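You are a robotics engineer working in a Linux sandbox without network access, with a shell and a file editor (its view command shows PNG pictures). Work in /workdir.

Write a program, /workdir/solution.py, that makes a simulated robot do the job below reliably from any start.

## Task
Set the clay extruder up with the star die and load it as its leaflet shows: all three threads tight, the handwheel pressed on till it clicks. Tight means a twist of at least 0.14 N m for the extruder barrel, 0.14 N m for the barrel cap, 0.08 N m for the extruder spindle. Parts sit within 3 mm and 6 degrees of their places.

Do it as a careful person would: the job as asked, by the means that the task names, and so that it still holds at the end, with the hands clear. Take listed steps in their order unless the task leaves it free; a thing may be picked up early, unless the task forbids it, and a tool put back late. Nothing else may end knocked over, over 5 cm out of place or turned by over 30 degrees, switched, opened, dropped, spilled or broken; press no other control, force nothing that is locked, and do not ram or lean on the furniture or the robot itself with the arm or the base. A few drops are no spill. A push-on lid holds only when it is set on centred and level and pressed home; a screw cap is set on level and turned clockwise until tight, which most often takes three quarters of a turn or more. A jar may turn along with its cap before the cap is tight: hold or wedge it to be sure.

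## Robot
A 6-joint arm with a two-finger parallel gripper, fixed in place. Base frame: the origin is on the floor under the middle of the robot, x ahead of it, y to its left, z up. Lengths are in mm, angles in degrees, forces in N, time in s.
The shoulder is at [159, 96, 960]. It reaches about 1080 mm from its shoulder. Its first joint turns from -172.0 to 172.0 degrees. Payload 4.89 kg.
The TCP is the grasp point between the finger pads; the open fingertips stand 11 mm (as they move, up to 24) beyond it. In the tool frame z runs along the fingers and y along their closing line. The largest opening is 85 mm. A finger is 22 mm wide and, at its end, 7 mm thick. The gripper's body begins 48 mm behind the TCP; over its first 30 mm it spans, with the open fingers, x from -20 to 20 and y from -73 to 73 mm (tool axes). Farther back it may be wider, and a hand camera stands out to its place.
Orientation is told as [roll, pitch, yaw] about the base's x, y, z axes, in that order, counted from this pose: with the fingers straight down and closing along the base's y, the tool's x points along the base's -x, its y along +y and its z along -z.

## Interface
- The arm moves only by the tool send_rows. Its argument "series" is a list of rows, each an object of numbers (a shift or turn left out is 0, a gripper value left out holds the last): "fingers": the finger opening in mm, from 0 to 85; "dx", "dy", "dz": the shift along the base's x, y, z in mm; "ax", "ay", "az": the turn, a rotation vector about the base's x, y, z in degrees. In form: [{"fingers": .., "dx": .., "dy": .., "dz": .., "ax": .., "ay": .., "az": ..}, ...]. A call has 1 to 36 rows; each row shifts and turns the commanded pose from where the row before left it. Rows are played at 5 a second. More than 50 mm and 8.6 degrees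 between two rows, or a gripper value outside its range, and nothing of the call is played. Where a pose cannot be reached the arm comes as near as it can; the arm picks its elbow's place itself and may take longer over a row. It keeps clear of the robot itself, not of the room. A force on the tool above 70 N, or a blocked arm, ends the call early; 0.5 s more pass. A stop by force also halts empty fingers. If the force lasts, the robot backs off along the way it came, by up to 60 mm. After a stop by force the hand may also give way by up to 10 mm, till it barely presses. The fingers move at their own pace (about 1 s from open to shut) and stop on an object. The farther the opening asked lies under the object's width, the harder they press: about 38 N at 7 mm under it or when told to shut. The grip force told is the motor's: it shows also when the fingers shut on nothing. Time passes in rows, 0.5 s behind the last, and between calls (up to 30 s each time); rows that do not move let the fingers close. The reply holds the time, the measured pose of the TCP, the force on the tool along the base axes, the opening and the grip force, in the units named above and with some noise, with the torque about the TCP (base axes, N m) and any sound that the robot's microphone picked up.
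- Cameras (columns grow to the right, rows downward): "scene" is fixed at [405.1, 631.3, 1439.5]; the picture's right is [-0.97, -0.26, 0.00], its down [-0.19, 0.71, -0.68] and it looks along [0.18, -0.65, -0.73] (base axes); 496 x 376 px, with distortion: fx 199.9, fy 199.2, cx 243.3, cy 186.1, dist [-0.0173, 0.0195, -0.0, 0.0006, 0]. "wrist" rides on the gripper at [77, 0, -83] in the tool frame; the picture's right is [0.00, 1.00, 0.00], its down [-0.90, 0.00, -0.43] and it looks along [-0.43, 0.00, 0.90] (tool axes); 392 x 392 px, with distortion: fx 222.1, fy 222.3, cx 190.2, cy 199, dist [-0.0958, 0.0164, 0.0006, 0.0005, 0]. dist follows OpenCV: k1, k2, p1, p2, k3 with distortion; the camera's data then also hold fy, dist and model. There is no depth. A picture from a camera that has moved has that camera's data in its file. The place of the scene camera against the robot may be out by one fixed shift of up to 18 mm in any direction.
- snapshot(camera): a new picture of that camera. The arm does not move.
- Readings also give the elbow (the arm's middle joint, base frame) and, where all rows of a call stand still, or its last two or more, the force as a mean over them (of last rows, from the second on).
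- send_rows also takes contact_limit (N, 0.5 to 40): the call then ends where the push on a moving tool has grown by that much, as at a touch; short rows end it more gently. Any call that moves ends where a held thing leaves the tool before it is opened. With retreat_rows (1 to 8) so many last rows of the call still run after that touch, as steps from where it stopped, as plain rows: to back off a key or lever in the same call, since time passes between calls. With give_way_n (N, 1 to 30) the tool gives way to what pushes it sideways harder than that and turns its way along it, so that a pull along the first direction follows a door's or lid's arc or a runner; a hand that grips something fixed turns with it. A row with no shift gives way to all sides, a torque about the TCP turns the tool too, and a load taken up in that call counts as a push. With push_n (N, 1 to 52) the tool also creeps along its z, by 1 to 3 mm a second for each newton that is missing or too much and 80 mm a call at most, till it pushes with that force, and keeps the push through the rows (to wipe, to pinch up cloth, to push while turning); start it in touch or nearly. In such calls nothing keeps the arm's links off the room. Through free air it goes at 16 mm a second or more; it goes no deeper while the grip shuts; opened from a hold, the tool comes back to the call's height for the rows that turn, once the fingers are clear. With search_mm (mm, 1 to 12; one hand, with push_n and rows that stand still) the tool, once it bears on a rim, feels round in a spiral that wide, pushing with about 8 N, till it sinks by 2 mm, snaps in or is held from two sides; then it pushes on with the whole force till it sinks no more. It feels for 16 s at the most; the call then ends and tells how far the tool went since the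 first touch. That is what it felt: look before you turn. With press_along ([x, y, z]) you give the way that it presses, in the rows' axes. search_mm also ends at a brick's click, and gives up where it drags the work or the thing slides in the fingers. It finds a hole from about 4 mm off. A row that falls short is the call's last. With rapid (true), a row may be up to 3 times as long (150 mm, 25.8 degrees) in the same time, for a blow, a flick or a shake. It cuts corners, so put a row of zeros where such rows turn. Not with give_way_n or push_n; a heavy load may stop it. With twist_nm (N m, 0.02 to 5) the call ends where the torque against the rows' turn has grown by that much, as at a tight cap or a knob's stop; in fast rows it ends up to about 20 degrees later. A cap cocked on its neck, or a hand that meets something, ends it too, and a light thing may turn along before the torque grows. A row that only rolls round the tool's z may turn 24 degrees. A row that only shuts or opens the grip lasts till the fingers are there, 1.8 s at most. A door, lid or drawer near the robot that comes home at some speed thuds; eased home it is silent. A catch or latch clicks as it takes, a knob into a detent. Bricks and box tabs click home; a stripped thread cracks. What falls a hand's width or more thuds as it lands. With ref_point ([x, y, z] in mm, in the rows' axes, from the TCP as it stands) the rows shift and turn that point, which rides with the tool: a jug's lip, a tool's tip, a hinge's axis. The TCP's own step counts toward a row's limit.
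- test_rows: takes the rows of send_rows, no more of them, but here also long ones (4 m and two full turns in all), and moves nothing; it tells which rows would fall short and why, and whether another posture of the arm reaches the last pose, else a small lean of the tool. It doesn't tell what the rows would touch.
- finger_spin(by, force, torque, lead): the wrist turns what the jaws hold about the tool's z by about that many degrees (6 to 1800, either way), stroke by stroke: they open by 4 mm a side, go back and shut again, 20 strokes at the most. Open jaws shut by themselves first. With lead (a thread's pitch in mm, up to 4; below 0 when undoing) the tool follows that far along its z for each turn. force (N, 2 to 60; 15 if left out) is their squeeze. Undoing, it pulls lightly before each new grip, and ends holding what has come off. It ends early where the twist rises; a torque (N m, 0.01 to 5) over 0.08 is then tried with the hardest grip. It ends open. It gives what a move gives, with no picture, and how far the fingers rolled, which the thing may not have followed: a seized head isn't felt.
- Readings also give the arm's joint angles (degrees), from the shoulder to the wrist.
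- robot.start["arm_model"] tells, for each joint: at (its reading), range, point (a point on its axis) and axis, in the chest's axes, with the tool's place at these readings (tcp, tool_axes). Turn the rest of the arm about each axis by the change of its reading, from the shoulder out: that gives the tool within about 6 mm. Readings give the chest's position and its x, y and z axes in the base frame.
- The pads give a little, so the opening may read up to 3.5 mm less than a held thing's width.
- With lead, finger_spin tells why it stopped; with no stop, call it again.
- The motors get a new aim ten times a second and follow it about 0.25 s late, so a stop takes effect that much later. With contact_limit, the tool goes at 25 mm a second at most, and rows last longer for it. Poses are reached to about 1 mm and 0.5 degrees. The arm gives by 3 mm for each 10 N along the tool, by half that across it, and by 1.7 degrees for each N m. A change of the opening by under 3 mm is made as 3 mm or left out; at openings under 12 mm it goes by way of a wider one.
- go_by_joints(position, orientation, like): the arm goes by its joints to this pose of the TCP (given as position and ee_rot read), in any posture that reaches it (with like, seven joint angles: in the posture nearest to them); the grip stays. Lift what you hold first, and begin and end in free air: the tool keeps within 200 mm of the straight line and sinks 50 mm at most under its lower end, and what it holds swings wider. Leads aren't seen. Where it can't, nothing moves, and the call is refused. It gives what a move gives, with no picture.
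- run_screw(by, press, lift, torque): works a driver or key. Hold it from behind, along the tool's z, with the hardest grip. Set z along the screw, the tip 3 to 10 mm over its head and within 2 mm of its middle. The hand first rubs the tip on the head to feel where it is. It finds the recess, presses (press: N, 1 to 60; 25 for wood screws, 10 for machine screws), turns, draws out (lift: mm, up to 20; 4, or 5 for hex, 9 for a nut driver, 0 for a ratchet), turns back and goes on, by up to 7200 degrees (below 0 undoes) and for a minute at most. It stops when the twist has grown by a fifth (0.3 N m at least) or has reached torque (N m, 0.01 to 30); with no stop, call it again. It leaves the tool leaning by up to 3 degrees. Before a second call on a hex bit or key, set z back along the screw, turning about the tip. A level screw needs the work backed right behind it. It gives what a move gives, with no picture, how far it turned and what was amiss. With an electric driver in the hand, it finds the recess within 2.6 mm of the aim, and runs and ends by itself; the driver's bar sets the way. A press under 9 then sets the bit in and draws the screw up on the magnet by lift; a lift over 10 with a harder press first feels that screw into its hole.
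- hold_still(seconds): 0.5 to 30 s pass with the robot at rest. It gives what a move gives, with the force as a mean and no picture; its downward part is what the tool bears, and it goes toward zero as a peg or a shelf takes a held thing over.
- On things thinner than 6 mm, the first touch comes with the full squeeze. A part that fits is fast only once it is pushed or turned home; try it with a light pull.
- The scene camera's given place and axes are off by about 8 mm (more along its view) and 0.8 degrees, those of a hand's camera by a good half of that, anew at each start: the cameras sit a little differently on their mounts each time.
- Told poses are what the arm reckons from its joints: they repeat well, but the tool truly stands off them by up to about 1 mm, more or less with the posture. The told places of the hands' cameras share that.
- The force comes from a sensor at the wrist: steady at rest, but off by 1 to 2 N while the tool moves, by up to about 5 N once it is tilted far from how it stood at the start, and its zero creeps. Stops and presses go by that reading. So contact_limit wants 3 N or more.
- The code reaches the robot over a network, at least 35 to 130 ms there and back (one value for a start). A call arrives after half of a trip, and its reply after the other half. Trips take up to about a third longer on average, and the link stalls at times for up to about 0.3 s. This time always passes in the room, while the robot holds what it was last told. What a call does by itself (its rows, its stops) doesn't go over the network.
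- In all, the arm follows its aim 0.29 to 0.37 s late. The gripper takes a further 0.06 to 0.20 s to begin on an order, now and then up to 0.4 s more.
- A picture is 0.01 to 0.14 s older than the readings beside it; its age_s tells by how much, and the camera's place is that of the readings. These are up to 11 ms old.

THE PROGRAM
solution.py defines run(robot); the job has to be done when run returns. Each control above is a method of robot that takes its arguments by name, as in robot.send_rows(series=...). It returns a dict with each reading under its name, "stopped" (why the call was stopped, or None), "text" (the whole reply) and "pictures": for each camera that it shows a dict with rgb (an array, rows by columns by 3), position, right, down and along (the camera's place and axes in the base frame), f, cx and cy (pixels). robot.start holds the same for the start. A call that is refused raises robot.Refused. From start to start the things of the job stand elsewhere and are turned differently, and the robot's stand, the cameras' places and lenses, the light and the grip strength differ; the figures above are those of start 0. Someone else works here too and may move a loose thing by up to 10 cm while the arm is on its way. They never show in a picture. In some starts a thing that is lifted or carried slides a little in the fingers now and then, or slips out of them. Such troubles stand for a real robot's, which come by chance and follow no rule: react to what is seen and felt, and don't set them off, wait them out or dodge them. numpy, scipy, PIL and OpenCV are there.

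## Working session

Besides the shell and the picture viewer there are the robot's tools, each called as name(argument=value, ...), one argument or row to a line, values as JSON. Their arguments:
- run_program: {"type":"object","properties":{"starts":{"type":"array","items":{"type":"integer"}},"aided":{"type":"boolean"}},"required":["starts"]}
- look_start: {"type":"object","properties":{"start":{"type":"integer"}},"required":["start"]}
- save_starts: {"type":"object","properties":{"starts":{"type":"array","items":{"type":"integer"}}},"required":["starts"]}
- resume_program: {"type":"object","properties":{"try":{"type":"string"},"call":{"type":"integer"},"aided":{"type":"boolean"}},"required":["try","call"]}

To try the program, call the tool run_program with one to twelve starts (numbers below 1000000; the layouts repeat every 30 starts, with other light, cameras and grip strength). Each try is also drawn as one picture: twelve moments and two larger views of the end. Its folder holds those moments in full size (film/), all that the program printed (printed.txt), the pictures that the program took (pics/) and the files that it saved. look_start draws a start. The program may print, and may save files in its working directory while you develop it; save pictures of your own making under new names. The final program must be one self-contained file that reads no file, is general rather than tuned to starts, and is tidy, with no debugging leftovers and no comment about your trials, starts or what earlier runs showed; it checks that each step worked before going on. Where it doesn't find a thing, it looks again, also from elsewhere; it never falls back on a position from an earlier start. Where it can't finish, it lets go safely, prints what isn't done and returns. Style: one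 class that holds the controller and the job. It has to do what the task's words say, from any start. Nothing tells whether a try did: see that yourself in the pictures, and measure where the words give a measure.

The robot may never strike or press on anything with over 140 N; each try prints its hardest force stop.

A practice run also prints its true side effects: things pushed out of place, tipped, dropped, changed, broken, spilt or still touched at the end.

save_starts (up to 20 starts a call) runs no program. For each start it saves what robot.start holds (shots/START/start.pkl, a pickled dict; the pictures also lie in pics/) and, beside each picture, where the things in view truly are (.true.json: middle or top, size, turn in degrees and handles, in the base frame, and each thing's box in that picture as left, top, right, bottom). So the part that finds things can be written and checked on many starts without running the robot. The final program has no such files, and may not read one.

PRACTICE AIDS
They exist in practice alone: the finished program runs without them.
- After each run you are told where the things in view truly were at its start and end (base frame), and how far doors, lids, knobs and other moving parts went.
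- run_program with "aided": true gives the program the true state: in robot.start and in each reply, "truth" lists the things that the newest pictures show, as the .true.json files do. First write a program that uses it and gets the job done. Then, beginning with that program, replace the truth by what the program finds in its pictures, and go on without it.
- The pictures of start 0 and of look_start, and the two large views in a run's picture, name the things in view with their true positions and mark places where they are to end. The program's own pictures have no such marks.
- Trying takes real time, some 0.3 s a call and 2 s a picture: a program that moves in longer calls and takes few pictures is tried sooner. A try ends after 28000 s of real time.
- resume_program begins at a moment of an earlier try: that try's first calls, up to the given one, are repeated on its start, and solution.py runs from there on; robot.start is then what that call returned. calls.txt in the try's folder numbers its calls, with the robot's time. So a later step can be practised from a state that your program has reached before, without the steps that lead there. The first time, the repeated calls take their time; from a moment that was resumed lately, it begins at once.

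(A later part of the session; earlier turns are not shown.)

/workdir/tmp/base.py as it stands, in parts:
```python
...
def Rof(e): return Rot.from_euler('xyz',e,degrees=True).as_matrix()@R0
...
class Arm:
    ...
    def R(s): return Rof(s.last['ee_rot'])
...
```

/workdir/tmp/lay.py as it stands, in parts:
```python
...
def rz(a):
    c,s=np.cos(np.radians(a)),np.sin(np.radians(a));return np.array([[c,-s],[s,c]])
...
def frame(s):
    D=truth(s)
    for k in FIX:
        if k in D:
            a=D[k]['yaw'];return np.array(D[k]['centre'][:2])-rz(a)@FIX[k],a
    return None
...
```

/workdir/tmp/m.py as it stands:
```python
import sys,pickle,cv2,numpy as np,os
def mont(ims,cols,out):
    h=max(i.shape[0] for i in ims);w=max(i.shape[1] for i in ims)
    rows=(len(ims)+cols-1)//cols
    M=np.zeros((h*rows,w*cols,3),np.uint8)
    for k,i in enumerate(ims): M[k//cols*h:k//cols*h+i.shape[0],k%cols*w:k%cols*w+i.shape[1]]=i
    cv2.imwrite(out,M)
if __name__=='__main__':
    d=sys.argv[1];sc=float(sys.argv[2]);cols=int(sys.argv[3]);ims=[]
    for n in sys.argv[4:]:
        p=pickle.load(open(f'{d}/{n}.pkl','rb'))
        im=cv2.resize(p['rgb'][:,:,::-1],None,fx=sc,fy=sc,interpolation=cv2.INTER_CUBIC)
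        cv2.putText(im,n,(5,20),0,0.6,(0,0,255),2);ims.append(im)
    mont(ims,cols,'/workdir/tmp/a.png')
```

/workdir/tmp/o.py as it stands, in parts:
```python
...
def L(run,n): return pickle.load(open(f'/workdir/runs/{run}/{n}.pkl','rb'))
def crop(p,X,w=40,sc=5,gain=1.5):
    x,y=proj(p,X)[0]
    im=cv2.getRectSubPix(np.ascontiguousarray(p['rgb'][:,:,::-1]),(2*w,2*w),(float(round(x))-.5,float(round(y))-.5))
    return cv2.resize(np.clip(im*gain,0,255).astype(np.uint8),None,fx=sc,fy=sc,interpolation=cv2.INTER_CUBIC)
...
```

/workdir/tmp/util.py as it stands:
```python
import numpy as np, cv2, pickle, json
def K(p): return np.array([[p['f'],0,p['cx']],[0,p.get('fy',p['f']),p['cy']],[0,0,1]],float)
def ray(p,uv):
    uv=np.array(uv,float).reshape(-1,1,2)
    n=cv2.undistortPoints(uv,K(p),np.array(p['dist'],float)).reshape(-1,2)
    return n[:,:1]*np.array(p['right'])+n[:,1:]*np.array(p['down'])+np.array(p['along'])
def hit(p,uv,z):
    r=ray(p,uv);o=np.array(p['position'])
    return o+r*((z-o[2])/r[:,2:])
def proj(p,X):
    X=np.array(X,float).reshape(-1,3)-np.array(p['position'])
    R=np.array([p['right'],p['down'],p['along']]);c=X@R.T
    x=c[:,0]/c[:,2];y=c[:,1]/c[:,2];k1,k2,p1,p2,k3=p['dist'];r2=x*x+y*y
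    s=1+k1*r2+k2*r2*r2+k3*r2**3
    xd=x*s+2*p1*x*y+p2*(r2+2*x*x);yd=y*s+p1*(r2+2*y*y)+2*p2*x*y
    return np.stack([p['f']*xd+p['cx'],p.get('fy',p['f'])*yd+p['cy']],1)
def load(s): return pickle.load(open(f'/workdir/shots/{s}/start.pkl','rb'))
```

```bash
cd /workdir/tmp; cut -c1-150 ../runs/005_start16/printed.txt | head -42;  python3 m.py ../runs/005_start16 1.0 3 g85 g28 s85 s28 far w28
```

```text
go t 1.8 p [300.3, 434.4, 1149.6] e [-0.1, 0.0, -13.9] F [-0.7, -0.3, -0.2] T [0.04, -0.1, 0.0] w 85.0 g 0.1 stop None j [45.4, -1.9, 0.0, 90.8, 88.9,
still t 2.9 p [300.6, 434.4, 1149.5] e [-0.1, 0.1, -13.9] F [-0.2, -0.6, -0.1] T [0.1, -0.03, -0.01] w 85.0 g 0.1 stop None j [45.3, -1.8, 0.0, 90.8, 
still t 4.0 p [300.6, 434.4, 1149.5] e [-0.1, 0.1, -13.9] F [-0.3, -0.2, -0.5] T [0.02, -0.03, -0.02] w 85.0 g 0.1 stop None j [45.3, -1.8, 0.0, 90.8,
still t 5.1 p [300.6, 434.4, 1149.5] e [-0.1, 0.1, -13.9] F [-0.4, -0.8, -0.5] T [0.11, -0.06, -0.02] w 85.0 g 0.0 stop None j [45.3, -1.8, 0.0, 90.8,
w t 6.1 p [300.6, 434.4, 1149.5] e [-0.1, 0.1, -13.9] F [-0.1, -0.6, -0.5] T [0.09, -0.02, -0.02] w 85.0 g 0.1 stop None j [45.3, -1.8, 0.0, 90.8, 88.
w t 7.9 p [300.6, 434.4, 1149.5] e [-0.1, 0.1, -13.9] F [-0.3, -0.4, -0.5] T [0.06, -0.05, -0.02] w 50.4 g 0.1 stop None j [45.3, -1.8, 0.0, 90.8, 88.
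w t 9.5 p [300.6, 434.4, 1149.5] e [-0.1, 0.1, -13.9] F [-0.5, -0.6, -0.2] T [0.1, -0.08, -0.02] w 28.3 g 0.0 stop None j [45.3, -1.8, 0.0, 90.8, 88.8
w t 11.3 p [300.6, 434.4, 1149.5] e [-0.1, 0.1, -13.9] F [-0.4, -0.5, -0.2] T [0.07, -0.06, -0.02] w 0.0 g 28.3 stop None j [45.3, -1.8, 0.0, 90.8, 88
 t 15.3 p [300.5, 434.5, 1149.5] e [-0.1, 0.1, 76.1] F [-0.2, -1.0, -0.3] T [0.12, -0.02, 0.01] w 85.0 g 0.0 stop None j [45.4, -1.8, 0.0, 90.8, 88.9,
dx 0.2 t 18.3 p [300.5, 434.5, 1149.5] e [-0.1, 0.1, 76.1] F [0.0, -1.1, -0.3] T [0.15, 0.0, 0.0] w 28.3 g 0.1 stop None j [45.4, -1.8, 0.0, 90.8, 88.
dx 0.2 t 19.3 p [300.5, 434.5, 1149.5] e [-0.1, 0.1, 76.1] F [0.0, -0.9, -0.3] T [0.13, 0.01, 0.0] w 28.3 g 0.0 stop None j [45.4, -1.8, 0.0, 90.8, 88
dx 0.2 t 20.3 p [300.5, 434.5, 1149.5] e [-0.1, 0.1, 76.1] F [-0.1, -1.0, -0.7] T [0.12, -0.02, 0.01] w 28.3 g 0.1 stop None j [45.4, -1.8, 0.0, 90.8,
dx 0.5 t 21.3 p [301.7, 435.2, 1149.4] e [-0.1, 0.1, 76.1] F [-0.5, -0.7, 0.1] T [0.1, -0.05, 0.01] w 28.3 g 0.0 stop None j [45.4, -1.7, 0.0, 90.6, 8
dx -0.5 t 22.3 p [300.7, 435.5, 1149.6] e [-0.1, 0.1, 76.1] F [-0.5, -0.4, -0.4] T [0.06, -0.06, 0.01] w 28.3 g 0.0 stop None j [45.5, -1.7, 0.0, 90.7
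dx -0.2 t 23.3 p [300.6, 435.5, 1149.6] e [-0.1, 0.1, 76.1] F [-0.4, 0.0, -0.5] T [0.0, -0.04, 0.01] w 28.3 g 0.1 stop None j [45.5, -1.7, 0.0, 90.7, 
dx -0.2 t 24.3 p [300.6, 435.5, 1149.6] e [-0.1, 0.1, 76.1] F [-0.7, 0.0, -0.2] T [0.0, -0.08, 0.01] w 28.3 g 0.2 stop None j [45.5, -1.7, 0.0, 90.7, 
dx 1 t 25.3 p [301.6, 435.1, 1149.5] e [0.0, 0.1, 76.1] F [-0.3, 0.1, -0.4] T [-0.01, -0.01, 0.01] w 28.3 g 0.1 stop None j [45.4, -1.7, 0.0, 90.6, 88
dx -1 t 26.2 p [300.3, 434.4, 1149.5] e [-0.1, 0.1, 76.1] F [-0.6, 0.2, -0.4] T [-0.02, -0.06, -0.01] w 28.3 g 0.2 stop None j [45.4, -1.8, 0.0, 90.8,
ax 0.2 t 27.2 p [300.4, 434.4, 1149.5] e [-0.1, 0.1, 76.1] F [-0.4, 0.2, -0.2] T [-0.03, -0.05, -0.01] w 28.3 g 0.0 stop None j [45.4, -1.8, 0.0, 90.8
ax 0.2 t 28.2 p [300.3, 434.3, 1149.5] e [0.0, -0.4, 76.1] F [-1.1, 0.1, -0.5] T [0.01, -0.16, -0.01] w 28.3 g 0.0 stop None j [45.3, -2.1, 0.0, 91.2,
ax -0.2 t 29.2 p [300.4, 434.3, 1149.5] e [-0.1, -0.4, 76.1] F [-1.0, 0.0, -0.7] T [0.02, -0.14, 0.0] w 28.3 g 0.0 stop None j [45.3, -2.1, 0.0, 91.2,
ax -0.2 t 30.2 p [300.4, 434.4, 1149.6] e [-0.1, 0.1, 76.1] F [-0.6, -0.3, -0.7] T [0.05, -0.08, -0.02] w 28.3 g 0.0 stop None j [45.4, -1.8, 0.0, 90.
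die down t 40.5 p [608.2, 126.1, 768.5] e [0.0, 0.1, -0.1] F [-0.8, 0.4, 0.2] T [-0.07, -0.09, 0.0] w 44.4 g 0.0 stop None j [-0.9, 30.4, 0.0, 113.4, 
die grip t 42.8 p [608.2, 126.1, 768.6] e [0.0, 0.1, -0.1] F [-0.8, 0.3, 0.6] T [-0.05, -0.09, 0.0] w 28.0 g 22.8 stop None j [-0.9, 30.3, 0.0, 113.4,
up t 44.8 p [608.7, 125.9, 914.4] e [0.1, -0.3, 0.3] F [-0.6, 0.2, -0.4] T [-0.03, -0.08, 0.0] w 20.6 g 0.1 stop stopped in row 6: the held thing left
side t 50.4 p [155.6, 474.7, 1297.4] e [0.2, 0.1, -14.1] F [-0.6, 0.3, 0.7] T [-0.03, -0.1, -0.01] w 20.6 g 0.0 stop None j [62.5, 0.5, 0.0, 66.3, 67.
under t 53.6 p [176.3, 468.6, 1267.6] e [0.4, 74.9, -13.5] F [1.3, -0.6, 1.3] T [-0.01, -0.09, -0.15] w 20.6 g 0.0 stop None j [35.8, 12.4, 0.0, 70.5,
seal down t 74.1 p [857.4, -36.1, 766.6] e [0.0, -0.1, -0.1] F [-0.3, 0.2, 0.5] T [-0.05, -0.03, 0.0] w 43.8 g 0.1 stop None j [-12.2, 54.8, 0.0, 65.2
seal grip t 76.1 p [857.4, -36.0, 766.7] e [0.0, -0.1, 0.4] F [-0.7, 0.2, 0.0] T [-0.05, -0.09, 0.01] w 27.6 g 22.5 stop None j [-12.2, 54.8, 0.0, 65.
up t 78.6 p [855.9, -36.1, 950.1] e [0.0, 0.0, -0.1] F [-0.2, -0.1, -0.8] T [0.0, -0.02, -0.01] w 27.6 g 23.2 stop None j [-12.3, 44.8, 0.0, 55.4, 100
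side t 85.2 p [156.0, 473.7, 1297.4] e [0.1, 0.1, -14.2] F [0.1, -0.3, -0.6] T [0.04, 0.02, -0.02] w 27.6 g 23.1 stop None j [62.4, 0.5, 0.0, 66.3, 66
under t 88.5 p [174.8, 469.2, 1268.2] e [0.4, 74.9, -13.7] F [0.6, -1.2, 0.9] T [0.02, -0.08, -0.25] w 27.6 g 23.1 stop None j [35.9, 12.3, 0.0, 70.7,
cap down t 108.6 p [785.5, 57.8, 769.9] e [-0.1, -0.1, 0.1] F [-1.3, -0.2, -0.4] T [0.05, -0.17, 0.01] w 57.7 g 0.1 stop None j [-6.0, 46.2, 0.0, 82.0
cap grip t 110.7 p [785.5, 57.8, 770.1] e [-0.1, -0.1, 0.1] F [-1.0, 0.2, -0.4] T [-0.02, -0.15, 0.01] w 41.6 g 25.1 stop None j [-6.0, 46.2, 0.0, 82.
up t 112.9 p [784.5, 58.1, 949.9] e [0.0, 0.2, 0.1] F [-1.4, 0.4, -0.6] T [-0.05, -0.17, -0.01] w 41.6 g 25.6 stop None j [-6.0, 34.6, 0.0, 72.9, 107.
side t 119.1 p [155.2, 473.1, 1297.5] e [0.0, 0.0, -14.0] F [-0.9, -0.4, -1.1] T [0.06, -0.12, 0.01] w 40.9 g 22.8 stop None j [62.5, 0.5, 0.0, 66.2, 
under t 122.4 p [175.7, 470.1, 1267.9] e [-0.1, 75.1, -14.4] F [1.5, -1.5, 1.0] T [0.02, -0.1, -0.27] w 40.9 g 22.5 stop None j [35.8, 12.4, 0.0, 70.7
wheel down t 142.8 p [643.6, -128.7, 769.2] e [0.2, 0.0, 22.0] F [-0.6, 0.6, 0.1] T [-0.08, -0.08, 0.0] w 64.4 g 0.0 stop None j [-25.4, 33.4, 0.0, 10
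wheel grip t 145.0 p [643.5, -128.7, 769.4] e [0.2, 0.0, 22.0] F [-0.6, 0.3, -0.1] T [-0.04, -0.09, 0.0] w 47.9 g 22.5 stop None j [-25.4, 33.4, 0.0, 
up t 147.5 p [643.8, -127.5, 950.2] e [-0.3, 0.2, 22.0] F [-1.0, 0.3, -0.7] T [-0.05, -0.15, -0.01] w 47.9 g 22.4 stop None j [-25.1, 17.9, 0.0, 98.2,
side t 153.9 p [155.7, 473.5, 1296.9] e [0.1, 0.1, -13.8] F [-0.8, -0.2, -0.1] T [0.03, -0.1, 0.02] w 47.9 g 22.2 stop None j [62.4, 0.4, 0.0, 66.5, 6
under t 157.2 p [176.1, 469.9, 1268.8] e [-1.3, 74.6, -15.1] F [1.1, -0.9, 0.8] T [0.0, -0.08, -0.21] w 47.9 g 22.1 stop None j [36.0, 12.6, 0.0, 70.0
```

View /workdir/tmp/a.png

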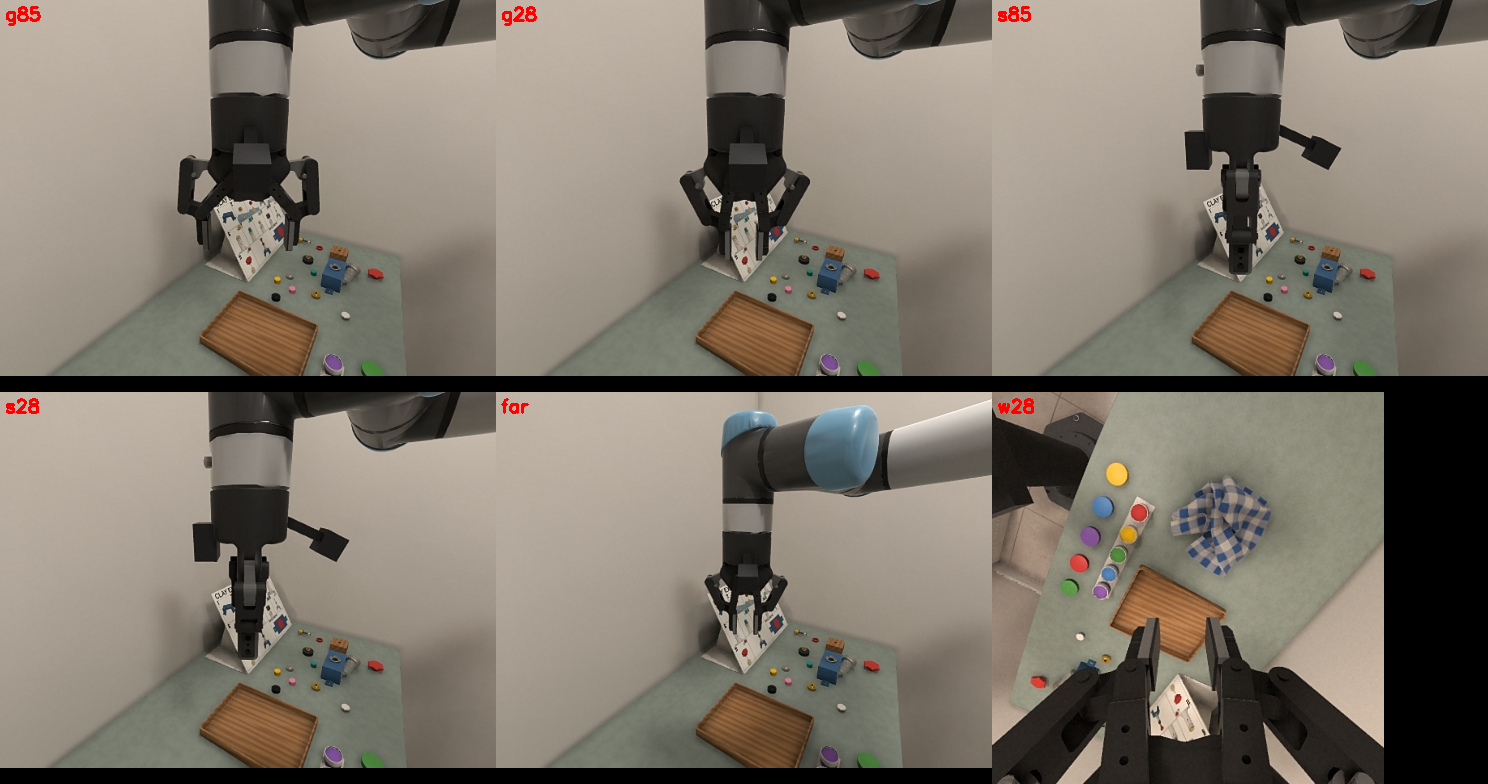

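```bash
cd /workdir/tmp; cat > z.py <<'E'
from o import *
r='005_start16'
ims=[]
for k in ('side','under'):
  for n in ('seal','cap','wheel','piston','log'):
    p=L(r,f'{n}_{k}');s=p['state']
    from base import Rof
    X=np.array(s['position'])+Rof(s['ee_rot'])[:,2]*18
    ims.append(crop(p,X,w=100,sc=1.55,gain=1.3))
for n in ('seal','cap','wheel','die','piston'):
    p=L(r,f'{n}_grip');s=p['state']
    ims.append(crop(p,np.array(s['position'])-[0,0,18],w=62,sc=2.5,gain=1.3))
mont(ims,5,'a.png')
E
python3 z.py; grep 'left' ../runs/005_start16/printed.txt
```

```text
up t 44.8 p [608.7, 125.9, 914.4] e [0.1, -0.3, 0.3] F [-0.6, 0.2, -0.4] T [-0.03, -0.08, 0.0] w 20.6 g 0.1 stop stopped in row 6: the held thing left the tool; the commanded pose is now the measured one j [-0.9, 15.9, 0.0, 107.0, 123.1, 89.9, -1.1]Traceback (most recent call last):
  File "/workdir/tmp/z.py", line 8, in <module>
    X=np.array(s['position'])+Rof(s['ee_rot'])[:,2]*18
               ~^^^^^^^^^^^^
KeyError: 'position'
```

View /workdir/tmp/a.png

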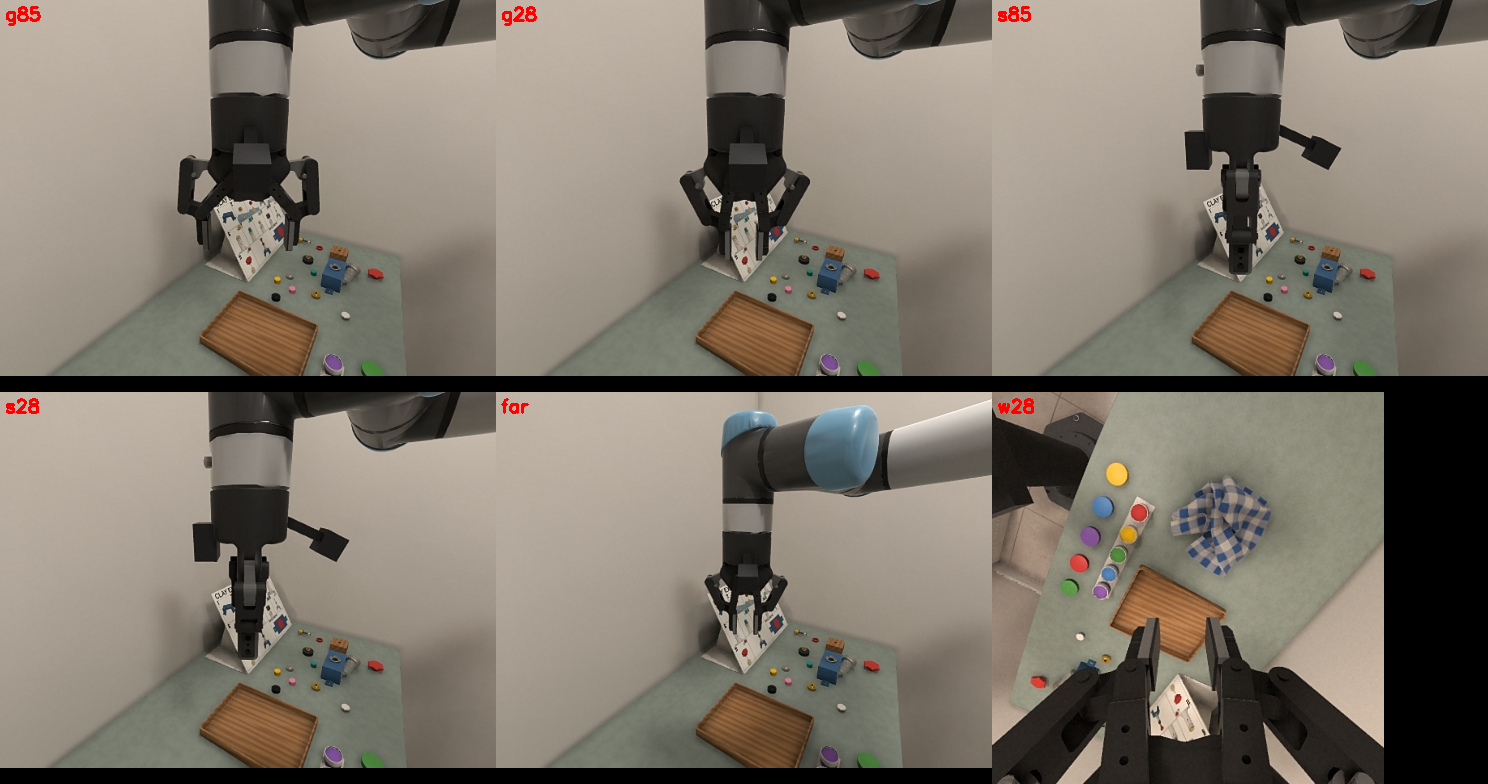

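```bash
cd /workdir/tmp; cat > z.py <<'E'
from o import *
r='005_start16'
ims=[]
for k,X in (('side',[155.5,474,1279]),('under',[158,474,1263])):
  for n in ('seal','cap','wheel','piston','log'):
    p=L(r,f'{n}_{k}')
    ims.append(crop(p,X,w=100,sc=1.55,gain=1.3))
for n in ('seal','cap','wheel','die','piston'):
    p=L(r,f'{n}_grip')
    ims.append(crop(p,p['position']+110*p['along']+22*p['down'],w=62,sc=2.5,gain=1.3))
mont(ims,5,'a.png')
print(p['state'].keys())
E
python3 z.py
```

```text
dict_keys(['stopped', 'text', 'taken', 'truth'])
```

View /workdir/tmp/a.png

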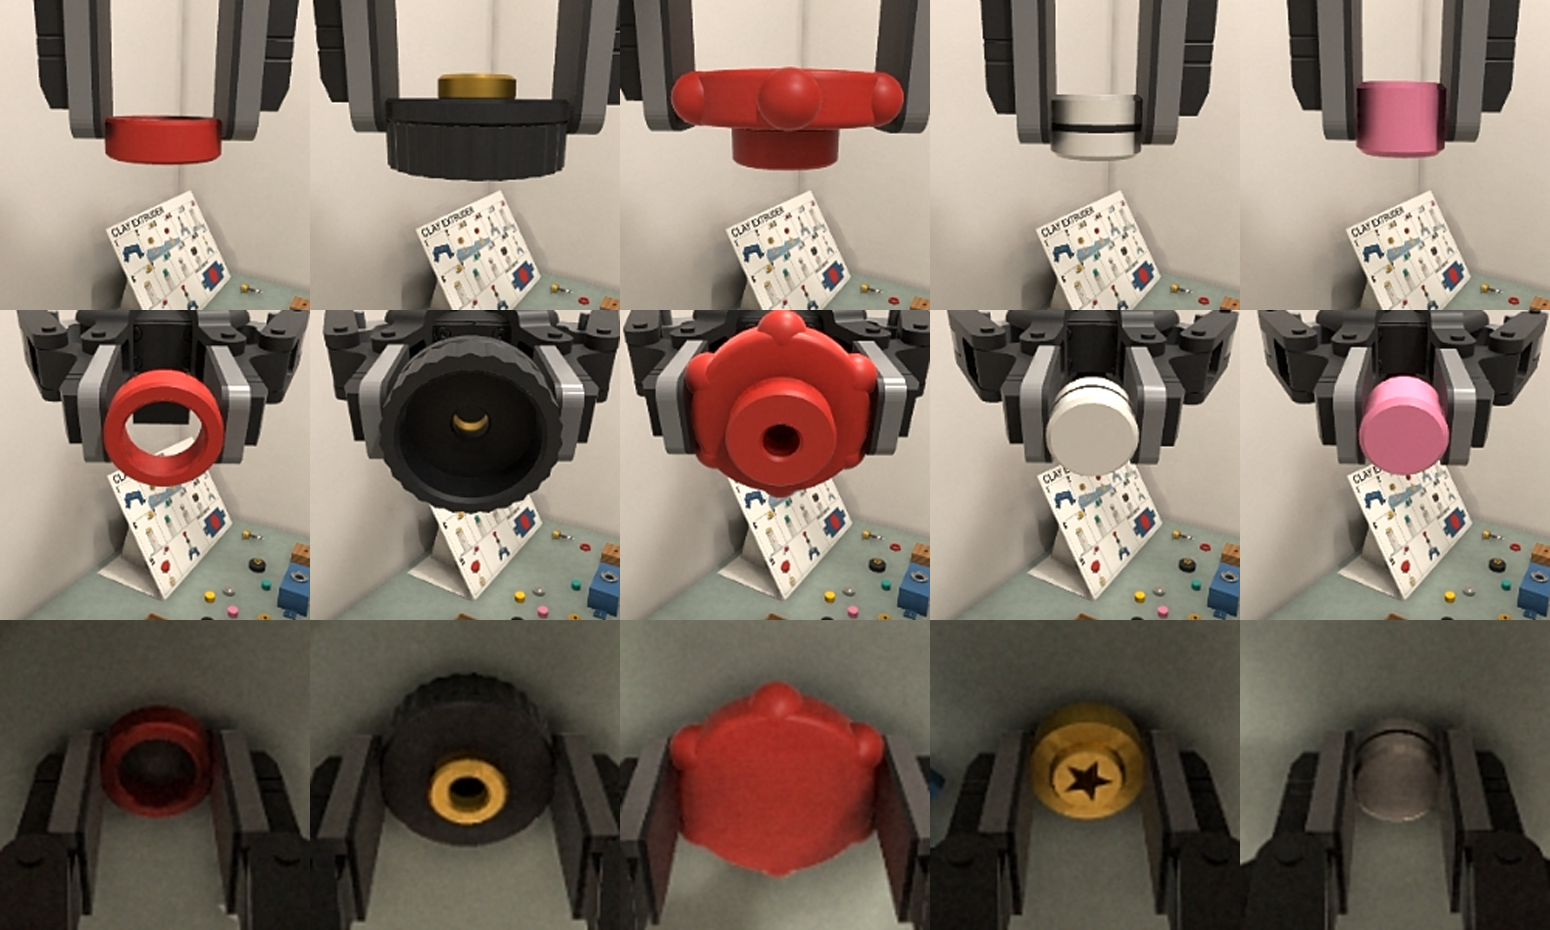

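```bash
cd /workdir/tmp; cat > z.py <<'E'
from o import *
from base import Rof
r='005_start16'
ims=[]
for n,e,ax in (('g85',[-.1,.1,-13.9],1),('g28',[-.1,.1,-13.9],1),('s28',[-.1,.1,76.1],0)):
    p=L(r,n);R=Rof(e);T=np.array([300.6,434.4,1149.5])
    A,Z=np.meshgrid(np.arange(-110,110,.45),np.arange(-260,50,.45))
    P=T+A.reshape(-1,1)*R[:,ax]+Z.reshape(-1,1)*R[:,2]
    uv=proj(p,P).astype(np.float32)
    im=cv2.remap(np.ascontiguousarray(p['rgb'][:,:,::-1]),uv[:,0].reshape(A.shape),uv[:,1].reshape(A.shape),cv2.INTER_CUBIC)
    im=(255*(im/255.)**.6).astype(np.uint8)
    for a in range(-100,101,20): x=int((a+110)/.45);cv2.line(im,(x,0),(x,1000),(0,200,0),1);cv2.putText(im,str(a),(x,12),0,.35,(0,0,255))
    for z in range(-240,50,20): y=int((z+260)/.45);cv2.line(im,(0,y),(1000,y),(0,200,0),1);cv2.putText(im,str(z),(0,y),0,.35,(0,0,255))
    ims.append(im)
mont(ims,3,'a.png')
E
python3 z.py
```

```text
(no output)
```

View /workdir/tmp/a.png

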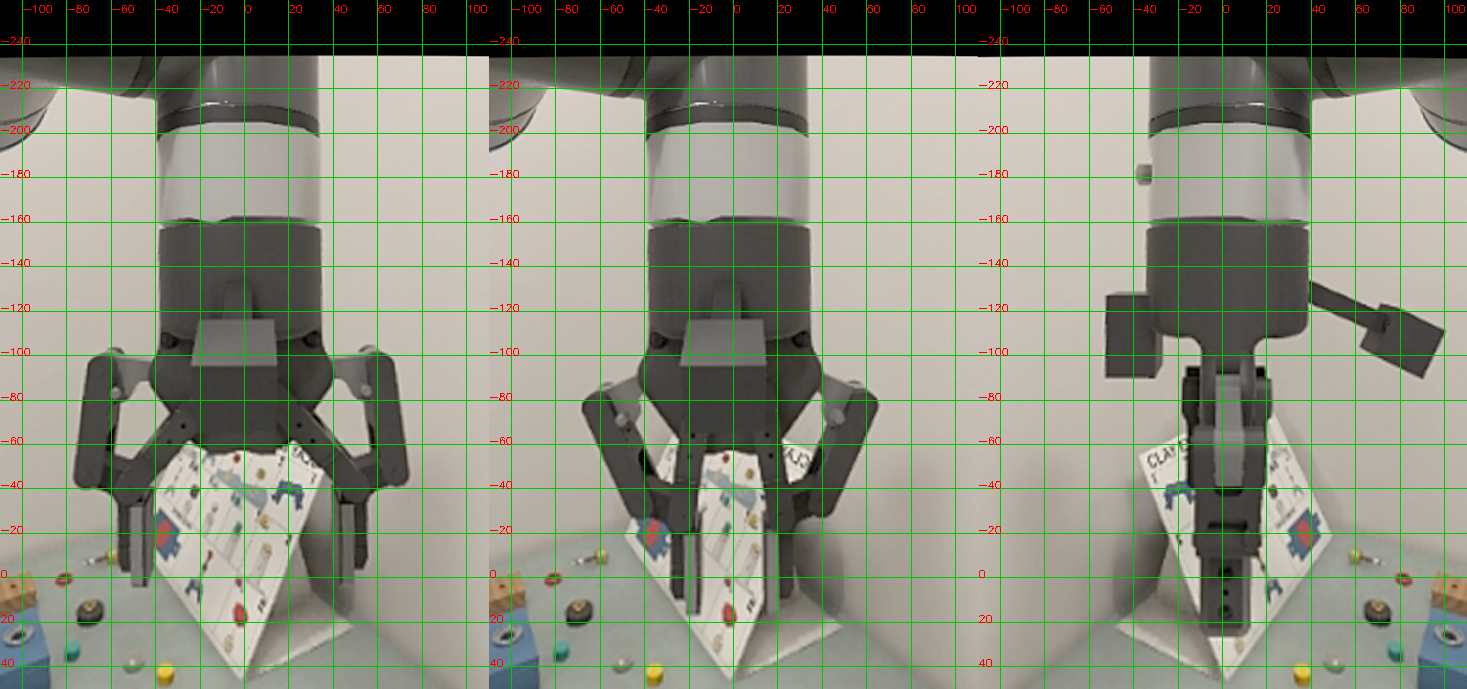

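```bash
cd /workdir/tmp; cat > t1.py <<'E'
from lay import *
def chroma(rgb):
    l=np.log(cv2.GaussianBlur(rgb.astype(np.float32),(0,0),0.7)+4)
    return l[...,0]-l[...,1],l[...,2]-l[...,1]
def grid(u0,u1,v0,v1,z,n,m):
    U,V=np.meshgrid(np.linspace(u0,u1,n),np.linspace(v0,v1,m));return np.stack([U.ravel(),V.ravel(),np.full(U.size,z)],1)
def find(p):
    a,b=chroma(p['rgb'])
    blue=(b>0.15)&(a<-0.25)
    wood=(a>0.25)&(b<-0.25)&(a<0.75)&(b>-0.95)
    green=(a<0.04)&(a>-0.25)&(b<0.05)&(b>-0.3)
    rows,cols=np.nonzero(blue)
    P=hit(p,np.stack([cols,rows],1),793)
    ok=(np.hypot(P[:,0],P[:,1])<1000)&(np.hypot(P[:,0],P[:,1])>300)&((P-p['position'])@p['along']>0)
    C=np.unique(np.round(P[ok,:2]/8),axis=0)*8
    T=[(grid(-47,47,-24,24,53,6,4),blue,1.),(grid(128,172,-12,32,37,3,3),wood,.6),(grid(-410,-250,10,220,5,4,4),wood,.6),(grid(-200,270,-180,220,0,6,5),green,.6)]
    best=(-1,)
    for yaw in range(-180,180,5):
        sc=[]
        for pts,m,w in T:
            xy=C[:,None]+pts[:,:2]@rz(yaw).T
            X=np.concatenate([xy,np.broadcast_to(pts[:,2:]+740,xy.shape[:2]+(1,))],2).reshape(-1,3)
            uv=np.round(proj(p,X)).astype(int)
            ins=(uv>=0).all(1)&(uv[:,0]<m.shape[1])&(uv[:,1]<m.shape[0])&((X-p['position'])@p['along']>0)
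            v=np.zeros(len(X));v[ins]=m[uv[ins,1],uv[ins,0]]
            sc.append(w*v.reshape(len(C),-1).mean(1))
        s=sum(sc);i=s.argmax()
        if s[i]>best[0]: best=(round(s[i],2),C[i],yaw,np.round([x[i] for x in sc],2))
    return best
import time
for s in range(30):
    t=time.time();f=frame(s)
    print(s,find(load(s)['pictures']['scene']),None if f is None else ((f[0]+rz(f[1])@[0,-10]).round(),f[1]),round(time.time()-t,1))
E
python3 t1.py
```

```text
0 (np.float64(2.19), array([696., 160.]), -45, array([0.58, 0.47, 0.6 , 0.54])) None 0.1
1 (np.float64(2.04), array([832.,  88.]), -45, array([0.71, 0.47, 0.45, 0.42])) (array([840.,  61.]), -45.0) 0.1
2 (np.float64(2.16), array([728., -24.]), -45, array([0.71, 0.6 , 0.41, 0.44])) None 0.1
3 (np.float64(2.32), array([768.,  -8.]), -40, array([0.75, 0.6 , 0.45, 0.52])) None 0.1
4 (np.float64(2.0), array([ 544., -360.]), -90, array([0.46, 0.4 , 0.6 , 0.54])) (array([ 537., -400.]), -90.0) 0.1
5 (np.float64(2.12), array([672., 160.]), -45, array([0.75, 0.6 , 0.45, 0.32])) (array([698., 133.]), -45.0) 0.1
6 (np.float64(2.22), array([640., 128.]), -40, array([0.67, 0.6 , 0.45, 0.5 ])) (array([627., 133.]), -45.0) 0.1
7 (np.float64(2.14), array([720., 120.]), -45, array([0.67, 0.6 , 0.45, 0.42])) (array([733.,  97.]), -45.0) 0.1
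8 (np.float64(2.2), array([808.,  80.]), -45, array([0.71, 0.53, 0.6 , 0.36])) (array([804.,  97.]), -45.0) 0.1
9 (np.float64(2.28), array([792.,  96.]), -45, array([0.67, 0.6 , 0.45, 0.56])) (array([804.,  97.]), -45.0) 0.1
10 (np.float64(2.3), array([688., 152.]), -45, array([0.75, 0.6 , 0.45, 0.5 ])) (array([698., 132.]), -45.0) 0.1
11 (np.float64(1.78), array([384., 576.]), 0, array([0.62, 0.6 , 0.04, 0.52])) (array([400., 587.]), 0.0) 0.1
12 (np.float64(1.7), array([368., 488.]), -5, array([0.58, 0.6 , 0.04, 0.48])) (array([400., 487.]), 0.0) 0.1
13 (np.float64(2.34), array([640.,  96.]), -45, array([0.83, 0.6 , 0.45, 0.46])) (array([662.,  97.]), -45.0) 0.2
14 (np.float64(2.32), array([496., 472.]), 0, array([0.71, 0.6 , 0.49, 0.52])) (array([500., 487.]), 0.0) 0.1
15 (np.float64(2.31), array([624., 144.]), -45, array([0.79, 0.6 , 0.38, 0.54])) None 0.1
16 (np.float64(2.31), array([640.,  48.]), -45, array([0.83, 0.6 , 0.41, 0.46])) (array([662.,  26.]), -45.0) 0.1
17 (np.float64(1.89), array([720.,  32.]), -45, array([0.5 , 0.6 , 0.45, 0.34])) (array([733.,  26.]), -45.0) 0.1
18 (np.float64(1.68), array([392., 504.]), -5, array([0.58, 0.6 , 0.  , 0.5 ])) (array([400., 487.]), 0.0) 0.1
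19 (np.float64(1.65), array([ 520., -472.]), -90, array([0.5 , 0.4 , 0.45, 0.3 ])) (array([ 537., -500.]), -90.0) 0.1
20 (np.float64(2.2), array([784., 184.]), -45, array([0.71, 0.6 , 0.45, 0.44])) (array([804., 168.]), -45.0) 0.1
21 (np.float64(2.04), array([800., 160.]), -45, array([0.62, 0.6 , 0.45, 0.36])) None 0.1
22 (np.float64(1.93), array([624., 392.]), 0, array([0.75, 0.6 , 0.04, 0.54])) (array([650., 387.]), 0.0) 0.1
23 (np.float64(1.03), array([616., 112.]), -45, array([0.21, 0.6 , 0.22, 0.  ])) None 0.0
24 (np.float64(1.79), array([744.,  64.]), -50, array([0.33, 0.53, 0.52, 0.4 ])) (array([804.,  97.]), -45.0) 0.1
25 (np.float64(2.28), array([688.,  88.]), -45, array([0.79, 0.6 , 0.45, 0.44])) None 0.1
26 (np.float64(1.91), array([760.,  96.]), -45, array([0.79, 0.53, 0.15, 0.44])) (array([769.,  61.]), -45.0) 0.1
27 (np.float64(1.94), array([712.,  56.]), -45, array([0.83, 0.47, 0.22, 0.42])) (array([733.,  26.]), -45.0) 0.1
28 (np.float64(1.63), array([624.,  88.]), -45, array([0.58, 0.6 , 0.45, 0.  ])) (array([627.,  61.]), -45.0) 0.1
29 (np.float64(2.18), array([640.,  40.]), -45, array([0.71, 0.6 , 0.45, 0.42])) (array([662.,  26.]), -45.0) 0.1/workdir/tmp/t1.py:23: RuntimeWarning: invalid value encountered in cast
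  uv=np.round(proj(p,X)).astype(int)
```

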